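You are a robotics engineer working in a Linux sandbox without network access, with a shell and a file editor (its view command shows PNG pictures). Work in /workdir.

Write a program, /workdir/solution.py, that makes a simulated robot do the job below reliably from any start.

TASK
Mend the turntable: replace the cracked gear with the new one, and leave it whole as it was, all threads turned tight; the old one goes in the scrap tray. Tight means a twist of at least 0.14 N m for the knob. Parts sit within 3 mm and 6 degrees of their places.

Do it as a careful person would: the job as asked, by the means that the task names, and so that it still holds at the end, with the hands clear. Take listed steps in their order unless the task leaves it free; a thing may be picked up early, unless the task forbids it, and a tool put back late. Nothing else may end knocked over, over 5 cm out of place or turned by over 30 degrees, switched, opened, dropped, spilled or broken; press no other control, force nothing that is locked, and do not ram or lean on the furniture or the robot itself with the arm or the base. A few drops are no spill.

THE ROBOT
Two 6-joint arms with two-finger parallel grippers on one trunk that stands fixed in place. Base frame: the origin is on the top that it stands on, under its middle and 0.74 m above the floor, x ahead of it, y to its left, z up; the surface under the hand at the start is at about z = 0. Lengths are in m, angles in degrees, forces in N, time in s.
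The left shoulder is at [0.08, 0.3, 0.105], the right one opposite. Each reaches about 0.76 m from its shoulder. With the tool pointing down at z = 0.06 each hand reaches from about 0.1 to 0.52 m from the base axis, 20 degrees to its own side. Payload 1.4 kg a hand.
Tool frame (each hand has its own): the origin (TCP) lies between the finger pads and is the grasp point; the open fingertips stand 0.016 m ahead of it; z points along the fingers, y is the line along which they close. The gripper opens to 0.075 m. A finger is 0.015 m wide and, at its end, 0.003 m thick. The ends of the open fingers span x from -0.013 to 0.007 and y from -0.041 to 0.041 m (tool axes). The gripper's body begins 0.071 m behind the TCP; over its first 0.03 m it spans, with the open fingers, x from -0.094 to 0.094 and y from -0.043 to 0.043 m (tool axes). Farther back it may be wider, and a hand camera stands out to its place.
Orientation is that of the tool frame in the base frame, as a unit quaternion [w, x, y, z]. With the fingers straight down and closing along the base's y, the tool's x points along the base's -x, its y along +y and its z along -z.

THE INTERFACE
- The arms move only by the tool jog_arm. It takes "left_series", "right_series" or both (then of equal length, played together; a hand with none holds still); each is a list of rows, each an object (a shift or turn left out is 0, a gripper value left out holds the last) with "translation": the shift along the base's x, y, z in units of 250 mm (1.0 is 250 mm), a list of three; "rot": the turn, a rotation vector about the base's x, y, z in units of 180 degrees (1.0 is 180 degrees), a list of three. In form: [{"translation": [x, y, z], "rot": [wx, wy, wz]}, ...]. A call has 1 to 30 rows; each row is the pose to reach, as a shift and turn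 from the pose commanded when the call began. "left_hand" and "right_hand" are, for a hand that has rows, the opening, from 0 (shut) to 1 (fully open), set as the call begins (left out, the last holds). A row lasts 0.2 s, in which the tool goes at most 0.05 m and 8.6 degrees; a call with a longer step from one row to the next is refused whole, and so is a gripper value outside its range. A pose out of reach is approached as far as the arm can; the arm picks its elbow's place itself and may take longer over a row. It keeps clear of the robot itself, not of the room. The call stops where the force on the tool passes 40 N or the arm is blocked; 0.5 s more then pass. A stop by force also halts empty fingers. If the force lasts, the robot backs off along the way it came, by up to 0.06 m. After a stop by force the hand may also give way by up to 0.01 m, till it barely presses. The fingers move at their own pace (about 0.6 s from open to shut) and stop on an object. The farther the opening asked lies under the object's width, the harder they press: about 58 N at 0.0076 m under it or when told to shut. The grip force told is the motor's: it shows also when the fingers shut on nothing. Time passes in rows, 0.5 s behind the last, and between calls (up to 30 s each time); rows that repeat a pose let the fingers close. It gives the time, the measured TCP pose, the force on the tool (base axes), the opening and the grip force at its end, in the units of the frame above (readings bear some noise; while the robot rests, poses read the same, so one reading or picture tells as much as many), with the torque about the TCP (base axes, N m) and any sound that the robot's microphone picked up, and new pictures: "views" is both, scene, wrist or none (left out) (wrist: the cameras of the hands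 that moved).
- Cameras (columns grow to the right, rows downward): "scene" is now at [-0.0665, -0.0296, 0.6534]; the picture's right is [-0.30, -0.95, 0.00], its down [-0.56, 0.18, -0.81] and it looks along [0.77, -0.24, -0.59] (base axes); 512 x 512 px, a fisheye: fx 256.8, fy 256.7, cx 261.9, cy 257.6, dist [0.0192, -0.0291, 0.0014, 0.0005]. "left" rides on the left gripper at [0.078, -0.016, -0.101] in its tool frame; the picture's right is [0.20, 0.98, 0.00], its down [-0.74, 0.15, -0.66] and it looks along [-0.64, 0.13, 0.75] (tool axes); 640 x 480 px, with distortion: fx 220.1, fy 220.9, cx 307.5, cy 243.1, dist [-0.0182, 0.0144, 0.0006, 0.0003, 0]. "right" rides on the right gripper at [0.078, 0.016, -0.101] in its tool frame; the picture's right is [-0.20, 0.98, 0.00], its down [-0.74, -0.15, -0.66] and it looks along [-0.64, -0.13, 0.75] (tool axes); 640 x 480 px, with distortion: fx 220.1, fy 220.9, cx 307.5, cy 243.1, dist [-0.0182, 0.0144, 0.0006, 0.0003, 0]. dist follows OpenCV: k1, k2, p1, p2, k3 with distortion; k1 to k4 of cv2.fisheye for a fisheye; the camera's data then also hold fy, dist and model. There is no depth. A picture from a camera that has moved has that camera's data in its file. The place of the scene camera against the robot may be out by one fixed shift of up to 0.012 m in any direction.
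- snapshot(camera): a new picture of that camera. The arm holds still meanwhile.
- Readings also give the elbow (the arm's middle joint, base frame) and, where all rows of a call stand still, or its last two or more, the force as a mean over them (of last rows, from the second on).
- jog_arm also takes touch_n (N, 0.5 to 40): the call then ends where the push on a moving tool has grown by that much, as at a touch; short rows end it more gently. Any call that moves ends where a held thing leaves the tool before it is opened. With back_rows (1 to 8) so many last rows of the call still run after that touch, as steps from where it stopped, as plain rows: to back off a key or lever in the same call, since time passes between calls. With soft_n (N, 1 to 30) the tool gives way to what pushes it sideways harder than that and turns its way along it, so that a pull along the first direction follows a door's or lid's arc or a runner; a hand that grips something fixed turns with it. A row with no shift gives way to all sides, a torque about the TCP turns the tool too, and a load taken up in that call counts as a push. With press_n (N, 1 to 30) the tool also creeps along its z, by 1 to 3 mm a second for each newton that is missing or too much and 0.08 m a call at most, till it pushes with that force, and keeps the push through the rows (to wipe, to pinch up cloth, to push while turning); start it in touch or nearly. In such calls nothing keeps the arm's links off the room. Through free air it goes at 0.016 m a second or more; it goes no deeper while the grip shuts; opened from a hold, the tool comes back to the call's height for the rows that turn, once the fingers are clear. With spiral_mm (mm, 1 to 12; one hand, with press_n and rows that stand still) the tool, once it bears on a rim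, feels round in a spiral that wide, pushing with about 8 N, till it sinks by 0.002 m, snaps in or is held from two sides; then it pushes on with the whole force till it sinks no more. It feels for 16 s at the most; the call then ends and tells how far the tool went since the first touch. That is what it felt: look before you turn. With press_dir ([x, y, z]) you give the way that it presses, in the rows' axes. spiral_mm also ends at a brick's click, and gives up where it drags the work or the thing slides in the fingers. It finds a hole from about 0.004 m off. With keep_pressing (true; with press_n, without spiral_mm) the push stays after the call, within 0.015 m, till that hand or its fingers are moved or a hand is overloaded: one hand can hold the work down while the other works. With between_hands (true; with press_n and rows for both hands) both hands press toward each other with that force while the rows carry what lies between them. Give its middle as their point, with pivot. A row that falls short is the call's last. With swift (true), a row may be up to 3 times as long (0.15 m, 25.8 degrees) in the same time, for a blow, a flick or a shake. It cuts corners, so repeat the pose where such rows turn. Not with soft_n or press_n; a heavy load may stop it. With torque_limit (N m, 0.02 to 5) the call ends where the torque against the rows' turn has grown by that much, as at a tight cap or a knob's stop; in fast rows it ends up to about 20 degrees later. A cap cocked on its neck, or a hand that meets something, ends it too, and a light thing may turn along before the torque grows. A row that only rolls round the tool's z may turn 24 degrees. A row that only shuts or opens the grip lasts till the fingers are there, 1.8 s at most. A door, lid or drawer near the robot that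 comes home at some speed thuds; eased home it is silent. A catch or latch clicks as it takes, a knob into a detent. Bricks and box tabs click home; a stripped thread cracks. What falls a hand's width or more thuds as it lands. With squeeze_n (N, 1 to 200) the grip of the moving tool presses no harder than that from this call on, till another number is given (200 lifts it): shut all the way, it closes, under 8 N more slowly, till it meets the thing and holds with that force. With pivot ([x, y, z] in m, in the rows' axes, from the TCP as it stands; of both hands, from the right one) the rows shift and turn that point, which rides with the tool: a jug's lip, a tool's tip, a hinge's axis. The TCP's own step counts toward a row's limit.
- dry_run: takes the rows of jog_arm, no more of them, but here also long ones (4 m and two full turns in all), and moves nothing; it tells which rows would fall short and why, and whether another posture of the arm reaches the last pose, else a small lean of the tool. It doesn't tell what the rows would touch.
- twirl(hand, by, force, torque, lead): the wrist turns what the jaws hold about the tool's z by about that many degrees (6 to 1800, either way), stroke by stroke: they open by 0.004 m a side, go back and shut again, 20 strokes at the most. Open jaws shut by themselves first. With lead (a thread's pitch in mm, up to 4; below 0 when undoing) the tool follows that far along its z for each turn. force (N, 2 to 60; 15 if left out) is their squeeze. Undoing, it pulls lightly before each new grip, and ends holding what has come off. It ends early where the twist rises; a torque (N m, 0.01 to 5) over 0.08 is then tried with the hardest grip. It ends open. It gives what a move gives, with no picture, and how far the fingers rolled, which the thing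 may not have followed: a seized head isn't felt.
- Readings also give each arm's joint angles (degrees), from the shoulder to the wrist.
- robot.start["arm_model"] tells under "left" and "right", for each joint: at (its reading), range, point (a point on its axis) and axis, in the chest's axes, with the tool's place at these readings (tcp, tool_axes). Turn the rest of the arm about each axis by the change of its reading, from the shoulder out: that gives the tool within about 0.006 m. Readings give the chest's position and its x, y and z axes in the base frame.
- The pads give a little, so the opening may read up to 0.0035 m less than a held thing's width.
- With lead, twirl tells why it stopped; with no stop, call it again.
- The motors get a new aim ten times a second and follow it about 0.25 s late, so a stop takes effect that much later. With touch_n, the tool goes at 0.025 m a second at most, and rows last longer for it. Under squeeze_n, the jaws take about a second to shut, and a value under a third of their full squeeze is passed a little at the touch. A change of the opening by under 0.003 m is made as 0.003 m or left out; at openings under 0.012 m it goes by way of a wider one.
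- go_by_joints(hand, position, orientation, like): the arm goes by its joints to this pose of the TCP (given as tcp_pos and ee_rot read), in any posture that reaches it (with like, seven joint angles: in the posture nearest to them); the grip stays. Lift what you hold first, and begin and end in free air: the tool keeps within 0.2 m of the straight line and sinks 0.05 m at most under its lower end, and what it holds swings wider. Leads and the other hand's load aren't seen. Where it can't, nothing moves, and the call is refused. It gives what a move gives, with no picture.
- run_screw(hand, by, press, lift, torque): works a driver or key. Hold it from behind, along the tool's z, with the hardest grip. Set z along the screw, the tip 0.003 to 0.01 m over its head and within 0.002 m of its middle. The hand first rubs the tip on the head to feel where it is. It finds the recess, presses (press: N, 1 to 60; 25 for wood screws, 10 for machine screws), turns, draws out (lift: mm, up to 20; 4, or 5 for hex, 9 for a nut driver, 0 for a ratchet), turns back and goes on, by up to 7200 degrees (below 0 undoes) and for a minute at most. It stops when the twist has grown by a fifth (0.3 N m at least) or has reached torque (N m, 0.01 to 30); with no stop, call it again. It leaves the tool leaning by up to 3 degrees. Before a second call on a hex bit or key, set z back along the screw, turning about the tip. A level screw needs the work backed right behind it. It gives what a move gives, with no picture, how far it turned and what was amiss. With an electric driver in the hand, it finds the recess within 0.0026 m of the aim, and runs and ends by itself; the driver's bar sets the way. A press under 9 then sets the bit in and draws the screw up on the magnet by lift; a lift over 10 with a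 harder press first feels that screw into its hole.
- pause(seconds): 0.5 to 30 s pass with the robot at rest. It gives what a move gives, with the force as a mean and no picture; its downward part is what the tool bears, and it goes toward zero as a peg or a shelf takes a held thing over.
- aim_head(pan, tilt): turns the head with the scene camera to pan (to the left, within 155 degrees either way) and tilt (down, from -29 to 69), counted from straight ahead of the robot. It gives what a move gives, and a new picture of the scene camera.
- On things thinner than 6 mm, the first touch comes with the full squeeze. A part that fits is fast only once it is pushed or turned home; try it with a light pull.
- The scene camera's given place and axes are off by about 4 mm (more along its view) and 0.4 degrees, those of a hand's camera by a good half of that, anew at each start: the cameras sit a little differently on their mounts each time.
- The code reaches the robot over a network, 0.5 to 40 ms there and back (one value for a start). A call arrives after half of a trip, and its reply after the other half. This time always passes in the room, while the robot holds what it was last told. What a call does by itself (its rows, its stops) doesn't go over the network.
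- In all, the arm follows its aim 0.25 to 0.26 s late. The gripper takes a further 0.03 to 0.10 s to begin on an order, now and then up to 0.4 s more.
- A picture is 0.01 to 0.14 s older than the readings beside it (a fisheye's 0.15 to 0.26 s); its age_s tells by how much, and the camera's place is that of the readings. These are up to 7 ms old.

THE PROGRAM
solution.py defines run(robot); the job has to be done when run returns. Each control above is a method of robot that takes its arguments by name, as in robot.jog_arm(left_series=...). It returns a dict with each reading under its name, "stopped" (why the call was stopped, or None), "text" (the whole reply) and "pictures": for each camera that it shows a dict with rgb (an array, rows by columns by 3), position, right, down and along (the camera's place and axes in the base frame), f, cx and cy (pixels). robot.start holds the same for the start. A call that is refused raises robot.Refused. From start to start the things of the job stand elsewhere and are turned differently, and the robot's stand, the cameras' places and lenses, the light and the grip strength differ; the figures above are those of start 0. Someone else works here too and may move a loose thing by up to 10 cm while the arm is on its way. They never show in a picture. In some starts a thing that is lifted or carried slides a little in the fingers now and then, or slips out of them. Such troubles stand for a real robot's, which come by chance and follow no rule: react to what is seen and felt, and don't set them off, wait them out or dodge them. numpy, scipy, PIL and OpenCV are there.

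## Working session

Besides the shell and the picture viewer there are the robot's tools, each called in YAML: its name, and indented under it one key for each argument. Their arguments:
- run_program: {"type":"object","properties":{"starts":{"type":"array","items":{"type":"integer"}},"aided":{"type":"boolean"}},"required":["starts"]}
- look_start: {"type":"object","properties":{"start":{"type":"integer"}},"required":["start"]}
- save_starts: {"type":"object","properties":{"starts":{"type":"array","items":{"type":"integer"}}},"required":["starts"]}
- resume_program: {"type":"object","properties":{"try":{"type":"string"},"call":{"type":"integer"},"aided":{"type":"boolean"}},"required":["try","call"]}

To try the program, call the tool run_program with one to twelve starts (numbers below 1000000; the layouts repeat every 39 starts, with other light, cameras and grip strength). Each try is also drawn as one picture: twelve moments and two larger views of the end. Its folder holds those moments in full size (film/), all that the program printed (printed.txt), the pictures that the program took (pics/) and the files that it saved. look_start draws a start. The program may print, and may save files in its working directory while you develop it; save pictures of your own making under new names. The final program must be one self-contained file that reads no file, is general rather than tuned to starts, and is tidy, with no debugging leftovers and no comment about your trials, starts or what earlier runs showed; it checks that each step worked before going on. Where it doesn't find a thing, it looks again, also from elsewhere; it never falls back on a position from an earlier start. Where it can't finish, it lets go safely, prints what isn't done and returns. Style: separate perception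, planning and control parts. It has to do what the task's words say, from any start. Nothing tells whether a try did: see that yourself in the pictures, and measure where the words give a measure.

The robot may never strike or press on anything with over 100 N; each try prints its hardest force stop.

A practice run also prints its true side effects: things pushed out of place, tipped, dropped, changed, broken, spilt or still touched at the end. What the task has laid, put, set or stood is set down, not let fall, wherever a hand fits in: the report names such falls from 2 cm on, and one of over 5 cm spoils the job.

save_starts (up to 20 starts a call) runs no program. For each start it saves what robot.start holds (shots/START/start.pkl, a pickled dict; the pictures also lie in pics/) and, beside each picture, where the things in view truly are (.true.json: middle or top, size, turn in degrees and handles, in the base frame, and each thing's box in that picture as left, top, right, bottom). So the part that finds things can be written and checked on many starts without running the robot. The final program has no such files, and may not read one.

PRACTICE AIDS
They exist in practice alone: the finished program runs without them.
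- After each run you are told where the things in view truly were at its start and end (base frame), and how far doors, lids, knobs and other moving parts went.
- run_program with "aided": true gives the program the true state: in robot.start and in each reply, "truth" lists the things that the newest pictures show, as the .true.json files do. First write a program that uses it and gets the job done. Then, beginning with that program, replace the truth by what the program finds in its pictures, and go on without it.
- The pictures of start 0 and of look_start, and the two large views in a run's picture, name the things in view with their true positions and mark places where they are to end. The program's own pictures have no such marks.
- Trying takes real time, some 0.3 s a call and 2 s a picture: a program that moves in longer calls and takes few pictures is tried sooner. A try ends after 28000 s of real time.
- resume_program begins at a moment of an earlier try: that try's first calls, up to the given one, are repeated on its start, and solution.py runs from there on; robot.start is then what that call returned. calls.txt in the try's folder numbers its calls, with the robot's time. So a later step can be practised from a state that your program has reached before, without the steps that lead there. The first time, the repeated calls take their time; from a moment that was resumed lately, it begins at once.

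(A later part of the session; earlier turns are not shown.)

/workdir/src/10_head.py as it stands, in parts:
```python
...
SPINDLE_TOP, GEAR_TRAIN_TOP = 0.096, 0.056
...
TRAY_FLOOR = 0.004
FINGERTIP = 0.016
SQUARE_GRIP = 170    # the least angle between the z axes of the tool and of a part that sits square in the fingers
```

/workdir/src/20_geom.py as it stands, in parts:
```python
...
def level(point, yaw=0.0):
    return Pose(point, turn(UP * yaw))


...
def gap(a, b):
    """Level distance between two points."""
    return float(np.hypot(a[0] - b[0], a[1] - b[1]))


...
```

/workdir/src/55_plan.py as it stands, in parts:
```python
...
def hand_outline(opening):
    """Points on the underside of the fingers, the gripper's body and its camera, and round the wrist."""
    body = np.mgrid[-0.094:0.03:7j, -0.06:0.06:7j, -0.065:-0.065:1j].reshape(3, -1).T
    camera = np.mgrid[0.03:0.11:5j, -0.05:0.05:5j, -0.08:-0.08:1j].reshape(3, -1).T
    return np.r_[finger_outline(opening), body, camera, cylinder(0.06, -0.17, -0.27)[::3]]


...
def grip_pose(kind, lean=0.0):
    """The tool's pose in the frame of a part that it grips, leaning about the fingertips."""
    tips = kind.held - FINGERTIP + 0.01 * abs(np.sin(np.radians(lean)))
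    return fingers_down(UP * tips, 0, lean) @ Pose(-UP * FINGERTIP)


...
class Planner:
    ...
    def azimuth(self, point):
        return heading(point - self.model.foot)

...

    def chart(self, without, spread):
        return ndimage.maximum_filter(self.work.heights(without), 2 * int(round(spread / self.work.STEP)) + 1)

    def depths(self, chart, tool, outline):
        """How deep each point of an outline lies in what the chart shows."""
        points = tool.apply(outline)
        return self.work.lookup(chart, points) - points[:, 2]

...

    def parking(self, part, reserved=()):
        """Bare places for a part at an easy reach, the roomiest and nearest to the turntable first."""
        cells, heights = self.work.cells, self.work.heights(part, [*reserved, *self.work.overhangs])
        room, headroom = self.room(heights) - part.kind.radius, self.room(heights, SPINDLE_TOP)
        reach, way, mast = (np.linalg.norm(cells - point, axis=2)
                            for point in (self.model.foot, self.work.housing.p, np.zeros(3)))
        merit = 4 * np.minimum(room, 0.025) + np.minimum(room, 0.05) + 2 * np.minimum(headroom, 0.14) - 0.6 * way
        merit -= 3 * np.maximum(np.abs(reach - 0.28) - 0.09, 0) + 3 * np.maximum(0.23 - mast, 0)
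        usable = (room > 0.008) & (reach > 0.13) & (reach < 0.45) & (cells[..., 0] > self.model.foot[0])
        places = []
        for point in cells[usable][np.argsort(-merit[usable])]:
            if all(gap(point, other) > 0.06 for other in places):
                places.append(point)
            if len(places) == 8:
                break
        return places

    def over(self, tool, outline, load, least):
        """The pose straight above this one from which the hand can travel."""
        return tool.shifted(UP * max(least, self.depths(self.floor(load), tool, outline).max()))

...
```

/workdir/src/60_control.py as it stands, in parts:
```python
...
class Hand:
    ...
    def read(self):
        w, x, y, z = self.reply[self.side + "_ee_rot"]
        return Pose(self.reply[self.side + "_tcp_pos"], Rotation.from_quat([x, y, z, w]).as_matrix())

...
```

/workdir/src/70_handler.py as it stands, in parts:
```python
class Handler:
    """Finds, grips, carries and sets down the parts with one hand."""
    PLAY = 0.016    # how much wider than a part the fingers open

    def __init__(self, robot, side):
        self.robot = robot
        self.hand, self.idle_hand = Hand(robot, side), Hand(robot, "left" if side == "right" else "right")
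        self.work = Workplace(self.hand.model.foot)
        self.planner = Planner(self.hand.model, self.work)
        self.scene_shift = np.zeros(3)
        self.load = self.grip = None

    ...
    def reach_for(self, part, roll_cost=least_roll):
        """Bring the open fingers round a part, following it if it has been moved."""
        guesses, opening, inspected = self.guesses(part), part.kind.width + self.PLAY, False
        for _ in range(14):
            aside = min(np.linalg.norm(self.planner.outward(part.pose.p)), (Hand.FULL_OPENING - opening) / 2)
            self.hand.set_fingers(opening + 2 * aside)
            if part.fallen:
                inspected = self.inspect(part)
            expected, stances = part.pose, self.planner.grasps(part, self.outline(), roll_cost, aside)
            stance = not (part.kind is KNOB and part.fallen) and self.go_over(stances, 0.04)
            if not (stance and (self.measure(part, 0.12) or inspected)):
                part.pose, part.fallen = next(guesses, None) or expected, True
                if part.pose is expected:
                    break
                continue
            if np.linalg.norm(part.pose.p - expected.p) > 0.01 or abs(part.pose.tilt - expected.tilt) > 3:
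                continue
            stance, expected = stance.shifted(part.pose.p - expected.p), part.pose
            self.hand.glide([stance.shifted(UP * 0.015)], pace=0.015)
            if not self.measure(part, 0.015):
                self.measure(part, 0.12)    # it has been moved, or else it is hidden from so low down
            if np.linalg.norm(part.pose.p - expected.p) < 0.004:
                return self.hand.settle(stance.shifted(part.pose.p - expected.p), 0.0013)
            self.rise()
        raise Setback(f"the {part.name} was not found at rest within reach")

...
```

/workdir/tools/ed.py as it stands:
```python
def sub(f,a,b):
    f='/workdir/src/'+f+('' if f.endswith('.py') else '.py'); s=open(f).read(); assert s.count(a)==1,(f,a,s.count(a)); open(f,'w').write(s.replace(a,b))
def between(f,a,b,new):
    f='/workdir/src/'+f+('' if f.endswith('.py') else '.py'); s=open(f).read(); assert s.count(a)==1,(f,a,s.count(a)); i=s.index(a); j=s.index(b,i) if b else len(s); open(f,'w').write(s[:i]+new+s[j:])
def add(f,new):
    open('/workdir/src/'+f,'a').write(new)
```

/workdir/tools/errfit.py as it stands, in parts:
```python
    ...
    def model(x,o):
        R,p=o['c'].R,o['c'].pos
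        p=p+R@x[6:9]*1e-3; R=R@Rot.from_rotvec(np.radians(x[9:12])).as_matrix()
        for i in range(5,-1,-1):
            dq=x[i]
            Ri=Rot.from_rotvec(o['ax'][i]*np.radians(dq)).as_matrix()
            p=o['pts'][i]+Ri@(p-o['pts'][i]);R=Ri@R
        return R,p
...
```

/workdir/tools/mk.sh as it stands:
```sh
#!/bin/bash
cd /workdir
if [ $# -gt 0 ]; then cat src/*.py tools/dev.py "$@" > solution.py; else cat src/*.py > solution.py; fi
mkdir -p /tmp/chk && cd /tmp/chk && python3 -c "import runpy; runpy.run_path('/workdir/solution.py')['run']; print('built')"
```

```bash
cd /workdir && python3 - <<'EOF'
exec(open('/workdir/tools/ed.py').read())
sub('70_handler','''    PLAY = 0.016    # how much wider than a part the fingers open
''','')
for f in ('70_handler','80_task'):
    p='/workdir/src/%s.py'%f; s=open(p).read(); open(p,'w').write(s.replace('self.PLAY','PLAY'))
sub('10_head','FINGERTIP = 0.016\n','FINGERTIP = 0.016\nPLAY = 0.016    # how much wider than a part the fingers open\n')
sub('55_plan','''    def chart(self, without, spread):
        return ndimage.maximum_filter(self.work.heights(without), 2 * int(round(spread / self.work.STEP)) + 1)
''','''    def chart(self, without, spread, reserved=()):
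        heights = self.work.heights(without, reserved)
        return ndimage.maximum_filter(heights, 2 * int(round(spread / self.work.STEP)) + 1)
''')
between('55_plan','    def parking(self','    def over(self','''    def is_handy(self, kind, point, chart):
        """Whether the open, upright hand can get round a part that stands at a point."""
        outline = hand_outline(kind.width + PLAY)
        stances = (level(point, self.azimuth(point) + roll) @ grip_pose(kind) for roll in range(-60, 61, 30))
        return any(self.depths(chart, tool, outline).max() < 0 for tool in stances)

    def parking(self, part, reserved=()):
        """Bare places for a part at an easy reach; first the handy, the roomiest and the nearest to the turntable."""
        cells, heights = self.work.cells, self.work.heights(part, [*reserved, *self.work.overhangs])
        room, headroom = self.room(heights) - part.kind.radius, self.room(heights, SPINDLE_TOP)
        reach, way, mast = (np.linalg.norm(cells - point, axis=2)
                            for point in (self.model.foot, self.work.housing.p, np.zeros(3)))
        merit = 4 * np.minimum(room, 0.025) + np.minimum(room, 0.05) + 2 * np.minimum(headroom, 0.14) - 0.6 * way
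        merit -= 3 * np.maximum(np.abs(reach - 0.28) - 0.09, 0) + 3 * np.maximum(0.23 - mast, 0)
        usable = (room > 0.008) & (reach > 0.13) & (reach < 0.45) & (cells[..., 0] > self.model.foot[0])
        places, chart = [], self.chart(part, 0.02, reserved)
        for choosy, point in product((True, False), cells[usable][np.argsort(-merit[usable])]):
            if len(places) < 8 and all(gap(point, other) > 0.06 for other in places):
                if not choosy or self.is_handy(part.kind, point, chart):
                    places.append(point)
        return places

''')
EOF
sed -n 1,8p src/70_handler.py; python3 tools/lint.py; time python3 /tmp/b.py
```

```text
class Handler:
    """Finds, grips, carries and sets down the parts with one hand."""

    def __init__(self, robot, side):
        self.robot = robot
        self.hand, self.idle_hand = Hand(robot, side), Hand(robot, "left" if side == "right" else "right")
undefined set() set()
unused [] []
long [] lines 1654
 0 050_start195 knob [ 296. -268.] way 167 reach 238 lean 0 roll 0 depth -7/-7 | platter [ 348. -440.] way 345 reach 320 lean 0 roll 0 depth -9/-9
 1 051_start196 knob [ 284. -256.] way 150 reach 228 lean 0 roll 0 depth -7/-3 | platter [ 236. -372.] way 272 reach 190 lean 0 roll 0 depth -9/-9
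 2 050_start197 knob [ 304. -316.] way 162 reach 245 lean 0 roll 15 depth -7/1 | platter [ 316. -468.] way 313 reach 306 lean 0 roll 0 depth -9/-9
 3 060_start198 knob [224.  36.] way 148 reach 374 lean 0 roll 0 depth -7/-7 | platter [ 200. -432.] way 338 reach 192 lean 0 roll 0 depth -9/-9
 4 051_start199 knob [ 324. -196.] way 142 reach 284 lean 0 roll -30 depth -7/-7 | platter [ 196. -432.] way 335 reach 190 lean 0 roll 0 depth -9/-9
 5 051_start200 knob [ 248. -244.] way 148 reach 196 lean 0 roll 0 depth -3/3 | platter [ 232. -404.] way 308 reach 201 lean 0 roll 0 depth -9/-9
 6 051_start201 knob [ 248. -312.] way 155 reach 188 lean 0 roll 0 depth -7/5 | platter [ 400. -364.] way 245 reach 346 lean 0 roll 0 depth -9/-9
 9 051_start204 knob [ 296. -260.] way 156 reach 239 lean 0 roll 0 depth -7/-7 | platter [ 420. -244.] way 197 reach 364 lean 0 roll 0 depth -9/-9
10 051_start205 knob [ 248. -308.] way 149 reach 188 lean 0 roll -30 depth -7/-7 | platter [228.  32.] way 201 reach 372 lean 0 roll 0 depth -9/-9
11 051_start206 knob [ 296. -308.] way 155 reach 236 lean 0 roll -15 depth -7/-7 | platter [224.  44.] way 205 reach 381 lean 0 roll 0 depth -9/-9
12 051_start207 knob [224.  36.] way 147 reach 374 lean 0 roll 0 depth -7/-7 | platter [ 200. -436.] way 346 reach 195 lean 0 roll 0 depth -9/-9
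13 051_start208 knob [304. 564.] way 166 reach 359 lean 0 roll 0 depth -7/-7 | platter [108. 516.] way 214 reach 221 lean 0 roll 0 depth -9/-9
18 048_start174 knob [ 332. -164.] way 129 reach 304 lean 0 roll -30 depth -7/-7 | platter [ 200. -428.] way 324 reach 190 lean 0 roll 0 depth -9/-9
20 048_start176 knob [ 416. -396.] way 289 reach 369 lean 0 roll 0 depth -7/-7 | platter [ 240. -360.] way 207 reach 190 lean 0 roll 0 depth -9/-9
21 048_start177 knob [ 376. -176.] way 140 reach 339 lean 0 roll 0 depth -7/-7 | platter [ 316. -428.] way 335 reach 286 lean 0 roll 0 depth -9/-9
22 048_start178 knob [ 316. -300.] way 148 reach 256 lean 0 roll -45 depth -7/-7 | platter [224.  36.] way 201 reach 374 lean 0 roll 0 depth -9/-9
23 048_start179 knob [ 292. -260.] way 157 reach 235 lean 0 roll 0 depth -7/-7 | platter [ 428. -324.] way 260 reach 369 lean 0 roll 0 depth -9/-9
24 048_start180 knob [ 252. -292.] way 199 reach 192 lean 0 roll 0 depth -3/3 | platter [ 416. -236.] way 202 reach 362 lean 0 roll 0 depth -9/-9
25 048_start181 knob [ 368. -300.] way 172 reach 308 lean 0 roll 0 depth -7/-7 | platter [ 240. -356.] way 198 reach 189 lean 0 roll 0 depth -9/-9
26 048_start182 knob [ 372. -288.] way 166 reach 312 lean 0 roll 0 depth -7/-7 | platter [224.  36.] way 201 reach 374 lean 0 roll 0 depth -9/-9
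27 060_start222 knob [220.  36.] way 147 reach 372 lean 0 roll 0 depth -7/-7 | platter [ 192. -436.] way 346 reach 190 lean 0 roll 0 depth -9/-9
28 060_start223 knob [228.  32.] way 148 reach 372 lean 0 roll 0 depth -7/-7 | platter [ 412. -260.] way 202 reach 354 lean 0 roll 0 depth -9/-9
29 048_start185 knob [ 348. -272.] way 146 reach 289 lean 0 roll 0 depth -3/3 | platter [ 200. -432.] way 274 reach 192 lean 0 roll 0 depth -9/-9
30 050_start186 knob [284. 564.] way 165 reach 346 lean 0 roll 0 depth -7/-7 | platter [100. 520.] way 220 reach 224 lean 0 roll 0 depth -9/-9
31 060_start226 knob [ 300. -200.] way 155 reach 260 lean 0 roll 0 depth -7/-7 | platter [ 428. -280.] way 303 reach 369 lean 0 roll 0 depth -9/-9
32 060_start188 knob [276. 560.] way 167 reach 338 lean 0 roll 0 depth -7/-7 | platter [ 96. 520.] way 219 reach 223 lean 0 roll 0 depth -9/-9
33 060_start111 knob [224.  36.] way 149 reach 374 lean 0 roll 0 depth -7/-7 | platter [ 228. -424.] way 323 reach 209 lean 0 roll 0 depth -9/-9
34 050_start190 knob [232.  20.] way 174 reach 363 lean 0 roll 0 depth -7/-7 | platter [ 232. -380.] way 229 reach 190 lean 0 roll 0 depth -9/-9
35 050_start191 knob [240.  16.] way 174 reach 364 lean 0 roll 0 depth -7/-7 | platter [ 328. -408.] way 259 reach 289 lean 0 roll 0 depth -9/-9
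36 050_start192 knob [220.  36.] way 147 reach 372 lean 0 roll 0 depth -7/-7 | platter [ 408. -256.] way 204 reach 351 lean 0 roll 0 depth -9/-9
37 050_start193 knob [ 384. -280.] way 168 reach 325 lean 0 roll 0 depth -7/-7 | platter [224.  40.] way 205 reach 377 lean 0 roll 0 depth -9/-9
38 050_start194 knob [224.  40.] way 149 reach 377 lean 0 roll 0 depth -7/-7 | platter [ 216. -416.] way 320 reach 194 lean 0 roll 0 depth -9/-9
real	0m30.205s
user	0m42.739s
sys	0m14.449s
```

```bash
cd /workdir && tools/mk.sh tools/x6.py
```

```text
built
```

run_program:
  starts: [183,222,195,200,196,176,180,223,111,198,194,192]
  aided: true

```text
start 183: the program ran to its end; ended at 407 s after 308 calls; force stops 0; side effects: none; picture: runs/061_start183/film.png
truly, at the start (base frame, m): new gear middle [0.149, -0.195, 0.01], turned -15.0 degrees; marker platter middle [0.277, -0.1, 0.077], turned -90.0 degrees; knob middle [0.277, -0.1, 0.098], turned -90.0 degrees; scrap tray top [0.299, -0.307, 0.004], turned 7.0 degrees; scrap tray middle [0.299, -0.307, 0.014], turned 7.0 degrees; leaflet middle [0.548, -0.216, 0.133], turned -107.0 degrees; rubber pad middle [0.367, -0.535, 0.012], turned -75.0 degrees; toothed rack middle [0.282, -0.576, 0.017], turned -85.0 degrees; pinion middle [0.217, -0.54, 0.009], turned 0.0 degrees; gripper finger middle [0.377, -0.615, 0.043], turned -100.0 degrees; servo middle [0.215, -0.62, 0.025], turned -78.0 degrees
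truly, at the end (base frame, m): idler wheel middle [0.277, -0.136, 0.047], turned -90.0 degrees; marker platter middle [0.277, -0.1, 0.077], turned -91.0 degrees; knob middle [0.277, -0.1, 0.098], turned 17.0 degrees; cracked gear middle [0.295, -0.308, 0.014], turned -135.0 degrees; scrap tray top [0.299, -0.307, 0.004], turned 7.0 degrees; scrap tray middle [0.299, -0.307, 0.014], turned 7.0 degrees; leaflet middle [0.548, -0.216, 0.133], turned -107.0 degrees; rubber pad middle [0.367, -0.535, 0.012], turned -75.0 degrees; pinion middle [0.217, -0.54, 0.009], turned 0.0 degrees; toothed rack middle [0.282, -0.576, 0.017], turned -85.0 degrees; gripper finger middle [0.377, -0.615, 0.043], turned -100.0 degrees; servo middle [0.215, -0.62, 0.025], turned -78.0 degrees
The turntable is mended.

start 222: the program ran to its end; ended at 502 s after 356 calls; force stops 0; side effects: none; picture: runs/061_start222/film.png
truly, at the start (base frame, m): new gear middle [0.149, -0.195, 0.01], turned -15.0 degrees; marker platter middle [0.277, -0.1, 0.077], turned -90.0 degrees; knob middle [0.277, -0.1, 0.098], turned -90.0 degrees; scrap tray top [0.299, -0.307, 0.004], turned 7.0 degrees; scrap tray middle [0.299, -0.307, 0.014], turned 7.0 degrees; leaflet middle [0.548, -0.216, 0.133], turned -107.0 degrees; rubber pad middle [0.367, -0.535, 0.012], turned -75.0 degrees; toothed rack middle [0.282, -0.576, 0.017], turned -85.0 degrees; pinion middle [0.217, -0.54, 0.009], turned 0.0 degrees; gripper finger middle [0.377, -0.615, 0.043], turned -100.0 degrees; servo middle [0.215, -0.62, 0.025], turned -78.0 degrees
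truly, at the end (base frame, m): idler wheel middle [0.277, -0.136, 0.047], turned -90.0 degrees; marker platter middle [0.277, -0.1, 0.077], turned -90.0 degrees; knob middle [0.277, -0.1, 0.098], turned -64.0 degrees; cracked gear middle [0.297, -0.307, 0.014], turned -150.0 degrees; scrap tray top [0.299, -0.307, 0.004], turned 7.0 degrees; scrap tray middle [0.299, -0.307, 0.014], turned 7.0 degrees; leaflet middle [0.548, -0.216, 0.133], turned -107.0 degrees; rubber pad middle [0.367, -0.535, 0.012], turned -75.0 degrees; pinion middle [0.217, -0.54, 0.009], turned 0.0 degrees; toothed rack middle [0.282, -0.576, 0.017], turned -85.0 degrees; gripper finger middle [0.377, -0.615, 0.043], turned -100.0 degrees; servo middle [0.215, -0.62, 0.025], turned -78.0 degrees
The turntable is mended.

start 195: the program ran to its end; ended at 415 s after 290 calls; force stops 0; side effects: none; picture: runs/061_start195/film.png
truly, at the start (base frame, m): new gear middle [0.26, -0.348, 0.01], turned -39.0 degrees; marker platter middle [0.277, -0.1, 0.077], turned -90.0 degrees; knob middle [0.277, -0.1, 0.098], turned -90.0 degrees; scrap tray top [0.406, -0.295, 0.004], turned -112.0 degrees; scrap tray middle [0.406, -0.295, 0.014], turned -112.0 degrees; rubber pad middle [0.367, -0.535, 0.012], turned -75.0 degrees; leaflet middle [0.517, 0.008, 0.133], turned -95.0 degrees; toothed rack middle [0.282, -0.576, 0.017], turned -85.0 degrees; pinion middle [0.217, -0.54, 0.009], turned 0.0 degrees; gripper finger middle [0.377, -0.615, 0.043], turned -100.0 degrees; servo middle [0.215, -0.62, 0.025], turned -78.0 degrees
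truly, at the end (base frame, m): idler wheel middle [0.277, -0.136, 0.047], turned -90.0 degrees; marker platter middle [0.277, -0.1, 0.077], turned -90.0 degrees; knob middle [0.277, -0.1, 0.098], turned 50.0 degrees; cracked gear middle [0.409, -0.293, 0.014], turned -131.0 degrees; scrap tray top [0.406, -0.295, 0.004], turned -112.0 degrees; scrap tray middle [0.406, -0.295, 0.014], turned -112.0 degrees; rubber pad middle [0.367, -0.535, 0.012], turned -75.0 degrees; pinion middle [0.217, -0.54, 0.009], turned 0.0 degrees; toothed rack middle [0.282, -0.576, 0.017], turned -85.0 degrees; leaflet middle [0.517, 0.008, 0.133], turned -95.0 degrees; gripper finger middle [0.377, -0.615, 0.043], turned -100.0 degrees; servo middle [0.215, -0.62, 0.025], turned -78.0 degrees
The turntable is mended.

start 200: the program ran to its end; ended at 403 s after 287 calls; force stops 0; side effects: none; picture: runs/061_start200/film.png
truly, at the start (base frame, m): new gear middle [0.303, -0.28, 0.01], turned 138.0 degrees; marker platter middle [0.277, -0.1, 0.077], turned -90.0 degrees; knob middle [0.277, -0.1, 0.098], turned -90.0 degrees; scrap tray top [0.436, -0.301, 0.004], turned -67.0 degrees; scrap tray middle [0.436, -0.301, 0.014], turned -67.0 degrees; rubber pad middle [0.367, -0.535, 0.012], turned -75.0 degrees; leaflet middle [0.518, 0.003, 0.133], turned -91.0 degrees; toothed rack middle [0.282, -0.576, 0.017], turned -85.0 degrees; pinion middle [0.217, -0.54, 0.009], turned 0.0 degrees; gripper finger middle [0.377, -0.615, 0.043], turned -100.0 degrees; servo middle [0.215, -0.62, 0.025], turned -78.0 degrees
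truly, at the end (base frame, m): idler wheel middle [0.277, -0.136, 0.047], turned -90.0 degrees; marker platter middle [0.277, -0.1, 0.077], turned -91.0 degrees; knob middle [0.277, -0.1, 0.098], turned 62.0 degrees; cracked gear middle [0.44, -0.304, 0.014], turned -132.0 degrees; scrap tray top [0.436, -0.301, 0.004], turned -67.0 degrees; scrap tray middle [0.436, -0.301, 0.014], turned -67.0 degrees; rubber pad middle [0.367, -0.535, 0.012], turned -75.0 degrees; pinion middle [0.217, -0.54, 0.009], turned 0.0 degrees; toothed rack middle [0.282, -0.576, 0.017], turned -85.0 degrees; leaflet middle [0.518, 0.003, 0.133], turned -91.0 degrees; gripper finger middle [0.377, -0.615, 0.043], turned -100.0 degrees; servo middle [0.215, -0.62, 0.025], turned -78.0 degrees
The turntable is mended.

start 196: the program ran to its end; ended at 408 s after 301 calls; force stops 0; side effects: none; picture: runs/061_start196/film.png
truly, at the start (base frame, m): new gear middle [0.146, -0.233, 0.01], turned -109.0 degrees; marker platter middle [0.277, -0.1, 0.077], turned -90.0 degrees; knob middle [0.277, -0.1, 0.098], turned -90.0 degrees; scrap tray top [0.368, -0.288, 0.004], turned -109.0 degrees; scrap tray middle [0.368, -0.288, 0.014], turned -109.0 degrees; leaflet middle [0.566, -0.125, 0.133], turned -95.0 degrees; rubber pad middle [0.367, -0.535, 0.012], turned -75.0 degrees; toothed rack middle [0.282, -0.576, 0.017], turned -85.0 degrees; pinion middle [0.217, -0.54, 0.009], turned 0.0 degrees; gripper finger middle [0.377, -0.615, 0.043], turned -100.0 degrees; servo middle [0.215, -0.62, 0.025], turned -78.0 degrees
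truly, at the end (base frame, m): idler wheel middle [0.277, -0.136, 0.047], turned -90.0 degrees; marker platter middle [0.277, -0.1, 0.077], turned -90.0 degrees; knob middle [0.277, -0.1, 0.098], turned 47.0 degrees; cracked gear middle [0.368, -0.29, 0.014], turned -128.0 degrees; scrap tray top [0.368, -0.288, 0.004], turned -109.0 degrees; scrap tray middle [0.368, -0.288, 0.014], turned -109.0 degrees; rubber pad middle [0.367, -0.535, 0.012], turned -75.0 degrees; pinion middle [0.217, -0.54, 0.009], turned 0.0 degrees; toothed rack middle [0.282, -0.576, 0.017], turned -85.0 degrees; leaflet middle [0.566, -0.125, 0.133], turned -95.0 degrees; gripper finger middle [0.377, -0.615, 0.043], turned -100.0 degrees; servo middle [0.215, -0.62, 0.025], turned -78.0 degrees
The turntable is mended.

start 176: the program ran to its end; ended at 393 s after 276 calls; force stops 0; side effects: none; picture: runs/061_start176/film.png
truly, at the start (base frame, m): new gear middle [0.358, -0.44, 0.01], turned -140.0 degrees; marker platter middle [0.267, -0.158, 0.077], turned -45.0 degrees; knob middle [0.267, -0.158, 0.098], turned -45.0 degrees; scrap tray top [0.43, -0.263, 0.004], turned -55.0 degrees; scrap tray middle [0.43, -0.263, 0.014], turned -55.0 degrees; leaflet middle [0.475, -0.018, 0.133], turned -46.0 degrees; pinion middle [0.535, -0.511, 0.009], turned 45.0 degrees; rubber pad middle [0.638, -0.402, 0.012], turned -30.0 degrees; gripper finger middle [0.701, -0.451, 0.043], turned -55.0 degrees
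truly, at the end (base frame, m): marker platter middle [0.267, -0.158, 0.077], turned -45.0 degrees; knob middle [0.267, -0.158, 0.098], turned 107.0 degrees; cracked gear middle [0.436, -0.27, 0.014], turned -93.0 degrees; scrap tray top [0.43, -0.263, 0.004], turned -55.0 degrees; scrap tray middle [0.43, -0.263, 0.014], turned -55.0 degrees; leaflet middle [0.475, -0.018, 0.133], turned -46.0 degrees; rubber pad middle [0.638, -0.402, 0.012], turned -30.0 degrees; servo middle [0.591, -0.569, 0.025], turned -33.0 degrees
The turntable is mended.

start 180: the program ran to its end; ended at 400 s after 286 calls; force stops 0; side effects: none; picture: runs/061_start180/film.png
truly, at the start (base frame, m): new gear middle [0.268, -0.218, 0.011], turned -3.0 degrees; marker platter middle [0.277, -0.1, 0.077], turned -90.0 degrees; knob middle [0.277, -0.1, 0.098], turned -90.0 degrees; scrap tray top [0.345, -0.377, 0.004], turned 169.0 degrees; scrap tray middle [0.345, -0.377, 0.014], turned 169.0 degrees; rubber pad middle [0.367, -0.535, 0.012], turned -75.0 degrees; toothed rack middle [0.282, -0.576, 0.017], turned -85.0 degrees; pinion middle [0.217, -0.54, 0.009], turned 0.0 degrees; leaflet middle [0.559, 0.008, 0.133], turned -74.0 degrees; gripper finger middle [0.377, -0.615, 0.043], turned -100.0 degrees; servo middle [0.215, -0.62, 0.025], turned -78.0 degrees
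truly, at the end (base frame, m): idler wheel middle [0.277, -0.136, 0.047], turned -90.0 degrees; marker platter middle [0.277, -0.1, 0.077], turned -90.0 degrees; knob middle [0.277, -0.1, 0.098], turned 68.0 degrees; cracked gear middle [0.345, -0.382, 0.014], turned -149.0 degrees; scrap tray top [0.345, -0.377, 0.004], turned 169.0 degrees; scrap tray middle [0.345, -0.377, 0.014], turned 169.0 degrees; rubber pad middle [0.367, -0.535, 0.012], turned -75.0 degrees; pinion middle [0.217, -0.54, 0.009], turned 0.0 degrees; toothed rack middle [0.282, -0.576, 0.017], turned -85.0 degrees; leaflet middle [0.559, 0.008, 0.133], turned -74.0 degrees; gripper finger middle [0.377, -0.615, 0.043], turned -100.0 degrees; servo middle [0.215, -0.62, 0.025], turned -78.0 degrees
The turntable is mended.

start 223: the program ran to its end; ended at 489 s after 337 calls; force stops 0; side effects: none; picture: runs/061_start223/film.png
truly, at the start (base frame, m): new gear middle [0.166, -0.176, 0.01], turned 152.0 degrees; marker platter middle [0.277, -0.1, 0.077], turned -90.0 degrees; knob middle [0.277, -0.1, 0.098], turned -90.0 degrees; scrap tray top [0.255, -0.298, 0.004], turned -90.0 degrees; scrap tray middle [0.255, -0.298, 0.014], turned -90.0 degrees; leaflet middle [0.597, -0.198, 0.133], turned -83.0 degrees; rubber pad middle [0.367, -0.535, 0.012], turned -75.0 degrees; toothed rack middle [0.282, -0.576, 0.017], turned -85.0 degrees; pinion middle [0.217, -0.54, 0.009], turned 0.0 degrees; gripper finger middle [0.377, -0.615, 0.043], turned -100.0 degrees; servo middle [0.215, -0.62, 0.025], turned -78.0 degrees
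truly, at the end (base frame, m): idler wheel middle [0.277, -0.136, 0.047], turned -90.0 degrees; marker platter middle [0.277, -0.1, 0.077], turned -90.0 degrees; knob middle [0.277, -0.1, 0.098], turned 55.0 degrees; cracked gear middle [0.26, -0.307, 0.014], turned -133.0 degrees; scrap tray top [0.255, -0.298, 0.004], turned -90.0 degrees; scrap tray middle [0.255, -0.298, 0.014], turned -90.0 degrees; rubber pad middle [0.367, -0.535, 0.012], turned -75.0 degrees; pinion middle [0.217, -0.54, 0.009], turned 0.0 degrees; toothed rack middle [0.282, -0.576, 0.017], turned -85.0 degrees; leaflet middle [0.597, -0.198, 0.133], turned -83.0 degrees; gripper finger middle [0.377, -0.615, 0.043], turned -100.0 degrees; servo middle [0.215, -0.62, 0.025], turned -78.0 degrees
The turntable is mended.

start 111: the program ran to its end; ended at 400 s after 290 calls; force stops 0; side effects: none; picture: runs/061_start111/film.png
truly, at the start (base frame, m): new gear middle [0.144, -0.157, 0.01], turned -138.0 degrees; marker platter middle [0.277, -0.1, 0.077], turned -90.0 degrees; knob middle [0.277, -0.1, 0.098], turned -90.0 degrees; scrap tray top [0.333, -0.268, 0.004], turned -68.0 degrees; scrap tray middle [0.333, -0.268, 0.014], turned -68.0 degrees; leaflet middle [0.56, -0.195, 0.133], turned -86.0 degrees; rubber pad middle [0.367, -0.535, 0.012], turned -75.0 degrees; toothed rack middle [0.282, -0.576, 0.017], turned -85.0 degrees; pinion middle [0.217, -0.54, 0.009], turned 0.0 degrees; gripper finger middle [0.377, -0.615, 0.043], turned -100.0 degrees; servo middle [0.215, -0.62, 0.025], turned -78.0 degrees
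truly, at the end (base frame, m): idler wheel middle [0.277, -0.136, 0.047], turned -90.0 degrees; marker platter middle [0.277, -0.1, 0.077], turned -90.0 degrees; knob middle [0.277, -0.1, 0.098], turned 46.0 degrees; cracked gear middle [0.336, -0.269, 0.014], turned -127.0 degrees; scrap tray top [0.333, -0.268, 0.004], turned -68.0 degrees; scrap tray middle [0.333, -0.268, 0.014], turned -68.0 degrees; leaflet middle [0.56, -0.195, 0.133], turned -86.0 degrees; rubber pad middle [0.367, -0.535, 0.012], turned -75.0 degrees; pinion middle [0.217, -0.54, 0.009], turned 0.0 degrees; toothed rack middle [0.282, -0.576, 0.017], turned -85.0 degrees; gripper finger middle [0.377, -0.615, 0.043], turned -100.0 degrees; servo middle [0.215, -0.62, 0.025], turned -78.0 degrees
The turntable is mended.

start 198: the program ran to its end; ended at 396 s after 280 calls; force stops 0; side effects: none; picture: runs/061_start198/film.png
truly, at the start (base frame, m): new gear middle [0.258, -0.307, 0.01], turned -74.0 degrees; marker platter middle [0.277, -0.1, 0.077], turned -90.0 degrees; knob middle [0.277, -0.1, 0.098], turned -90.0 degrees; scrap tray top [0.371, -0.312, 0.004], turned -87.0 degrees; scrap tray middle [0.371, -0.312, 0.014], turned -87.0 degrees; leaflet middle [0.567, -0.188, 0.133], turned -83.0 degrees; rubber pad middle [0.367, -0.535, 0.012], turned -75.0 degrees; toothed rack middle [0.282, -0.576, 0.017], turned -85.0 degrees; pinion middle [0.217, -0.54, 0.009], turned 0.0 degrees; gripper finger middle [0.377, -0.615, 0.043], turned -100.0 degrees; servo middle [0.215, -0.62, 0.025], turned -78.0 degrees
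truly, at the end (base frame, m): idler wheel middle [0.277, -0.136, 0.047], turned -90.0 degrees; marker platter middle [0.277, -0.1, 0.077], turned -90.0 degrees; knob middle [0.277, -0.1, 0.098], turned 57.0 degrees; cracked gear middle [0.372, -0.311, 0.014], turned -120.0 degrees; scrap tray top [0.371, -0.312, 0.004], turned -87.0 degrees; scrap tray middle [0.371, -0.312, 0.014], turned -87.0 degrees; rubber pad middle [0.367, -0.535, 0.012], turned -75.0 degrees; leaflet middle [0.567, -0.188, 0.133], turned -83.0 degrees; pinion middle [0.217, -0.54, 0.009], turned 0.0 degrees; toothed rack middle [0.282, -0.576, 0.017], turned -85.0 degrees; gripper finger middle [0.377, -0.615, 0.043], turned -100.0 degrees; servo middle [0.215, -0.62, 0.025], turned -78.0 degrees
The turntable is mended.

start 194: the program ran to its end; ended at 472 s after 338 calls; force stops 0; side effects: none; picture: runs/061_start194/film.png
truly, at the start (base frame, m): new gear middle [0.182, -0.219, 0.01], turned 130.0 degrees; marker platter middle [0.277, -0.1, 0.077], turned -90.0 degrees; knob middle [0.277, -0.1, 0.098], turned -90.0 degrees; scrap tray top [0.33, -0.279, 0.004], turned -67.0 degrees; scrap tray middle [0.33, -0.279, 0.014], turned -67.0 degrees; leaflet middle [0.57, -0.165, 0.133], turned -99.0 degrees; rubber pad middle [0.367, -0.535, 0.012], turned -75.0 degrees; toothed rack middle [0.282, -0.576, 0.017], turned -85.0 degrees; pinion middle [0.217, -0.54, 0.009], turned 0.0 degrees; gripper finger middle [0.377, -0.615, 0.043], turned -100.0 degrees; servo middle [0.215, -0.62, 0.025], turned -78.0 degrees
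truly, at the end (base frame, m): idler wheel middle [0.277, -0.136, 0.047], turned -90.0 degrees; marker platter middle [0.277, -0.1, 0.077], turned -90.0 degrees; knob middle [0.277, -0.1, 0.098], turned -71.0 degrees; cracked gear middle [0.34, -0.281, 0.014], turned -145.0 degrees; scrap tray top [0.33, -0.279, 0.004], turned -67.0 degrees; scrap tray middle [0.33, -0.279, 0.014], turned -67.0 degrees; rubber pad middle [0.367, -0.535, 0.012], turned -75.0 degrees; pinion middle [0.217, -0.54, 0.009], turned 0.0 degrees; toothed rack middle [0.282, -0.576, 0.017], turned -85.0 degrees; leaflet middle [0.57, -0.165, 0.133], turned -99.0 degrees; gripper finger middle [0.377, -0.615, 0.043], turned -100.0 degrees; servo middle [0.215, -0.62, 0.025], turned -78.0 degrees
Trouble at 'fit the platter': the platter slipped out of the fingers.
The turntable is mended.

start 192: the program ran to its end; ended at 397 s after 280 calls; force stops 0; side effects: none; picture: runs/061_start192/film.png
truly, at the start (base frame, m): new gear middle [0.177, -0.136, 0.01], turned 7.0 degrees; marker platter middle [0.277, -0.1, 0.077], turned -90.0 degrees; knob middle [0.277, -0.1, 0.098], turned -90.0 degrees; scrap tray top [0.253, -0.297, 0.004], turned -91.0 degrees; scrap tray middle [0.253, -0.297, 0.014], turned -91.0 degrees; leaflet middle [0.598, -0.17, 0.133], turned -92.0 degrees; rubber pad middle [0.367, -0.535, 0.012], turned -75.0 degrees; toothed rack middle [0.282, -0.576, 0.017], turned -85.0 degrees; pinion middle [0.217, -0.54, 0.009], turned 0.0 degrees; gripper finger middle [0.377, -0.615, 0.043], turned -100.0 degrees; servo middle [0.215, -0.62, 0.025], turned -78.0 degrees
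truly, at the end (base frame, m): idler wheel middle [0.277, -0.136, 0.047], turned -91.0 degrees; marker platter middle [0.277, -0.1, 0.077], turned -90.0 degrees; knob middle [0.277, -0.1, 0.098], turned 21.0 degrees; cracked gear middle [0.253, -0.299, 0.014], turned -134.0 degrees; scrap tray top [0.253, -0.297, 0.004], turned -91.0 degrees; scrap tray middle [0.253, -0.297, 0.014], turned -91.0 degrees; rubber pad middle [0.367, -0.535, 0.012], turned -75.0 degrees; pinion middle [0.217, -0.54, 0.009], turned 0.0 degrees; toothed rack middle [0.282, -0.576, 0.017], turned -85.0 degrees; leaflet middle [0.598, -0.17, 0.133], turned -92.0 degrees; gripper finger middle [0.377, -0.615, 0.043], turned -100.0 degrees; servo middle [0.215, -0.62, 0.025], turned -78.0 degrees
The turntable is mended.
```

```bash
cd /workdir && for s in 222 223 194 183; do echo == $s; grep -E ">> STEP|SETBACK" runs/061_start$s/dev.txt | cut -c1-80 | tr '\n' ';'; echo; done; cat tools/near.py | head -30; python3 tools/near.py 061 | tail -40
```

```text
== 222
>> STEP survey the bench 0 0s;>> STEP unscrew the knob 21 23s;>> STEP put the knob aside 106 148s;>> STEP put the platter aside 118 161s;>> STEP grip the cracked gear 138 185s;>> STEP put the cracked gear in the scrap tray 147 197s;>> STEP fit the new gear 162 214s;>> STEP fit the platter 201 240s;>> STEP screw the knob on tight 227 279s;>> STEP check the turntable 352 498s;
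== 223
>> STEP survey the bench 0 0s;>> STEP unscrew the knob 21 23s;>> STEP put the knob aside 109 150s;>> STEP put the platter aside 121 163s;>> STEP grip the cracked gear 143 188s;>> STEP put the cracked gear in the scrap tray 152 198s;>> STEP fit the new gear 164 212s;>> STEP fit the platter 188 245s;>> STEP screw the knob on tight 214 281s;>> STEP check the turntable 333 484s;
== 194
>> STEP survey the bench 0 0s;>> STEP unscrew the knob 21 23s;>> STEP put the knob aside 105 147s;>> STEP put the platter aside 117 160s;>> STEP grip the cracked gear 137 183s;>> STEP put the cracked gear in the scrap tray 147 197s;>> STEP fit the new gear 159 211s;>> STEP fit the platter 194 239s;>> SETBACK 203 the platter slipped out of the fingers;>> STEP fit the platter 205 254s;>> STEP screw the knob on tight 228 282s;>> STEP check the turntable 334 468s;
== 183
>> STEP survey the bench 0 0s;>> STEP unscrew the knob 21 22s;>> STEP put the knob aside 109 150s;>> STEP put the platter aside 121 162s;>> STEP grip the cracked gear 141 185s;>> STEP put the cracked gear in the scrap tray 149 195s;>> STEP fit the new gear 164 211s;>> STEP fit the platter 203 237s;>> STEP screw the knob on tight 229 276s;>> STEP check the turntable 304 403s;
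import glob,re,sys,numpy as np
for d in sorted(glob.glob(f'/workdir/runs/{sys.argv[1]}_*')):
    step=None; c={}; moved=[]; last={}; fmax=0
    for l in open(d+'/dev.txt'):
        if l.startswith('>> STEP'): step=l.split()[2:]; step=(step[0]+' '+step[-3]) 
        k=None
        if re.search(r'touch_n=(12|8) ',l): k='low'
        if re.search(r'touch_n=14 ',l): k='coax'
        if re.match(r'> (measure|grip) .* False',l): k='unseen'
        if 'out of reach' in l and 'dry_run' not in l: k='short'
        if re.search(r'touch_n=9 ',l): k='down'
        if k: c[step,k]=c.get((step,k),0)+1
        m=re.search(r' F \[(.*?)\]',l)
        if m: fmax=max(fmax,np.linalg.norm([float(x) for x in m.group(1).split(',')]))
        m=re.match(r'> (measure|grip) (.*?) (True|False) .*\(\[(.*?)\]',l)
        if m:
            p=np.array([float(x) for x in m.group(4).split(',')])
            if m.group(1)=='measure' and m.group(2) in last and last[m.group(2)][2]<0.02 and p[2]<0.02 and np.linalg.norm(p-last[m.group(2)])>0.01: moved.append(m.group(2))
            last[m.group(2)]=p
    odd=[f'{s}:{k}={n}' for (s,k),n in c.items() if n>{'low':2,'down':1}.get(k,0)]
    print(d[14:],'Fmax %.0f'%fmax,*odd,*['moved '+m for m in moved],*[l.strip()[11:70] for l in open(d+'/dev.txt') if 'SETBACK' in l][:3])
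061_start111 Fmax 21 put aside:down=2
061_start176 Fmax 22 put aside:down=2
061_start180 Fmax 17 put aside:down=2 fit gear:coax=1 fit platter:coax=1
061_start183 Fmax 23 put aside:down=2 fit platter:coax=1 screw tight:short=1
061_start192 Fmax 20 put aside:down=2 fit platter:coax=1
061_start194 Fmax 21 put aside:down=2 screw tight:low=5 203 the platter slipped out of the fingers
061_start195 Fmax 21 put aside:down=2
061_start196 Fmax 22 put aside:down=2 fit gear:coax=1
061_start198 Fmax 19 put aside:down=2
061_start200 Fmax 22 put aside:down=2 fit gear:coax=1 fit platter:coax=1
061_start222 Fmax 27 put aside:down=2 fit platter:coax=1 screw tight:low=6 screw tight:short=1
061_start223 Fmax 23 put aside:down=2 fit platter:coax=1 screw tight:low=6
```

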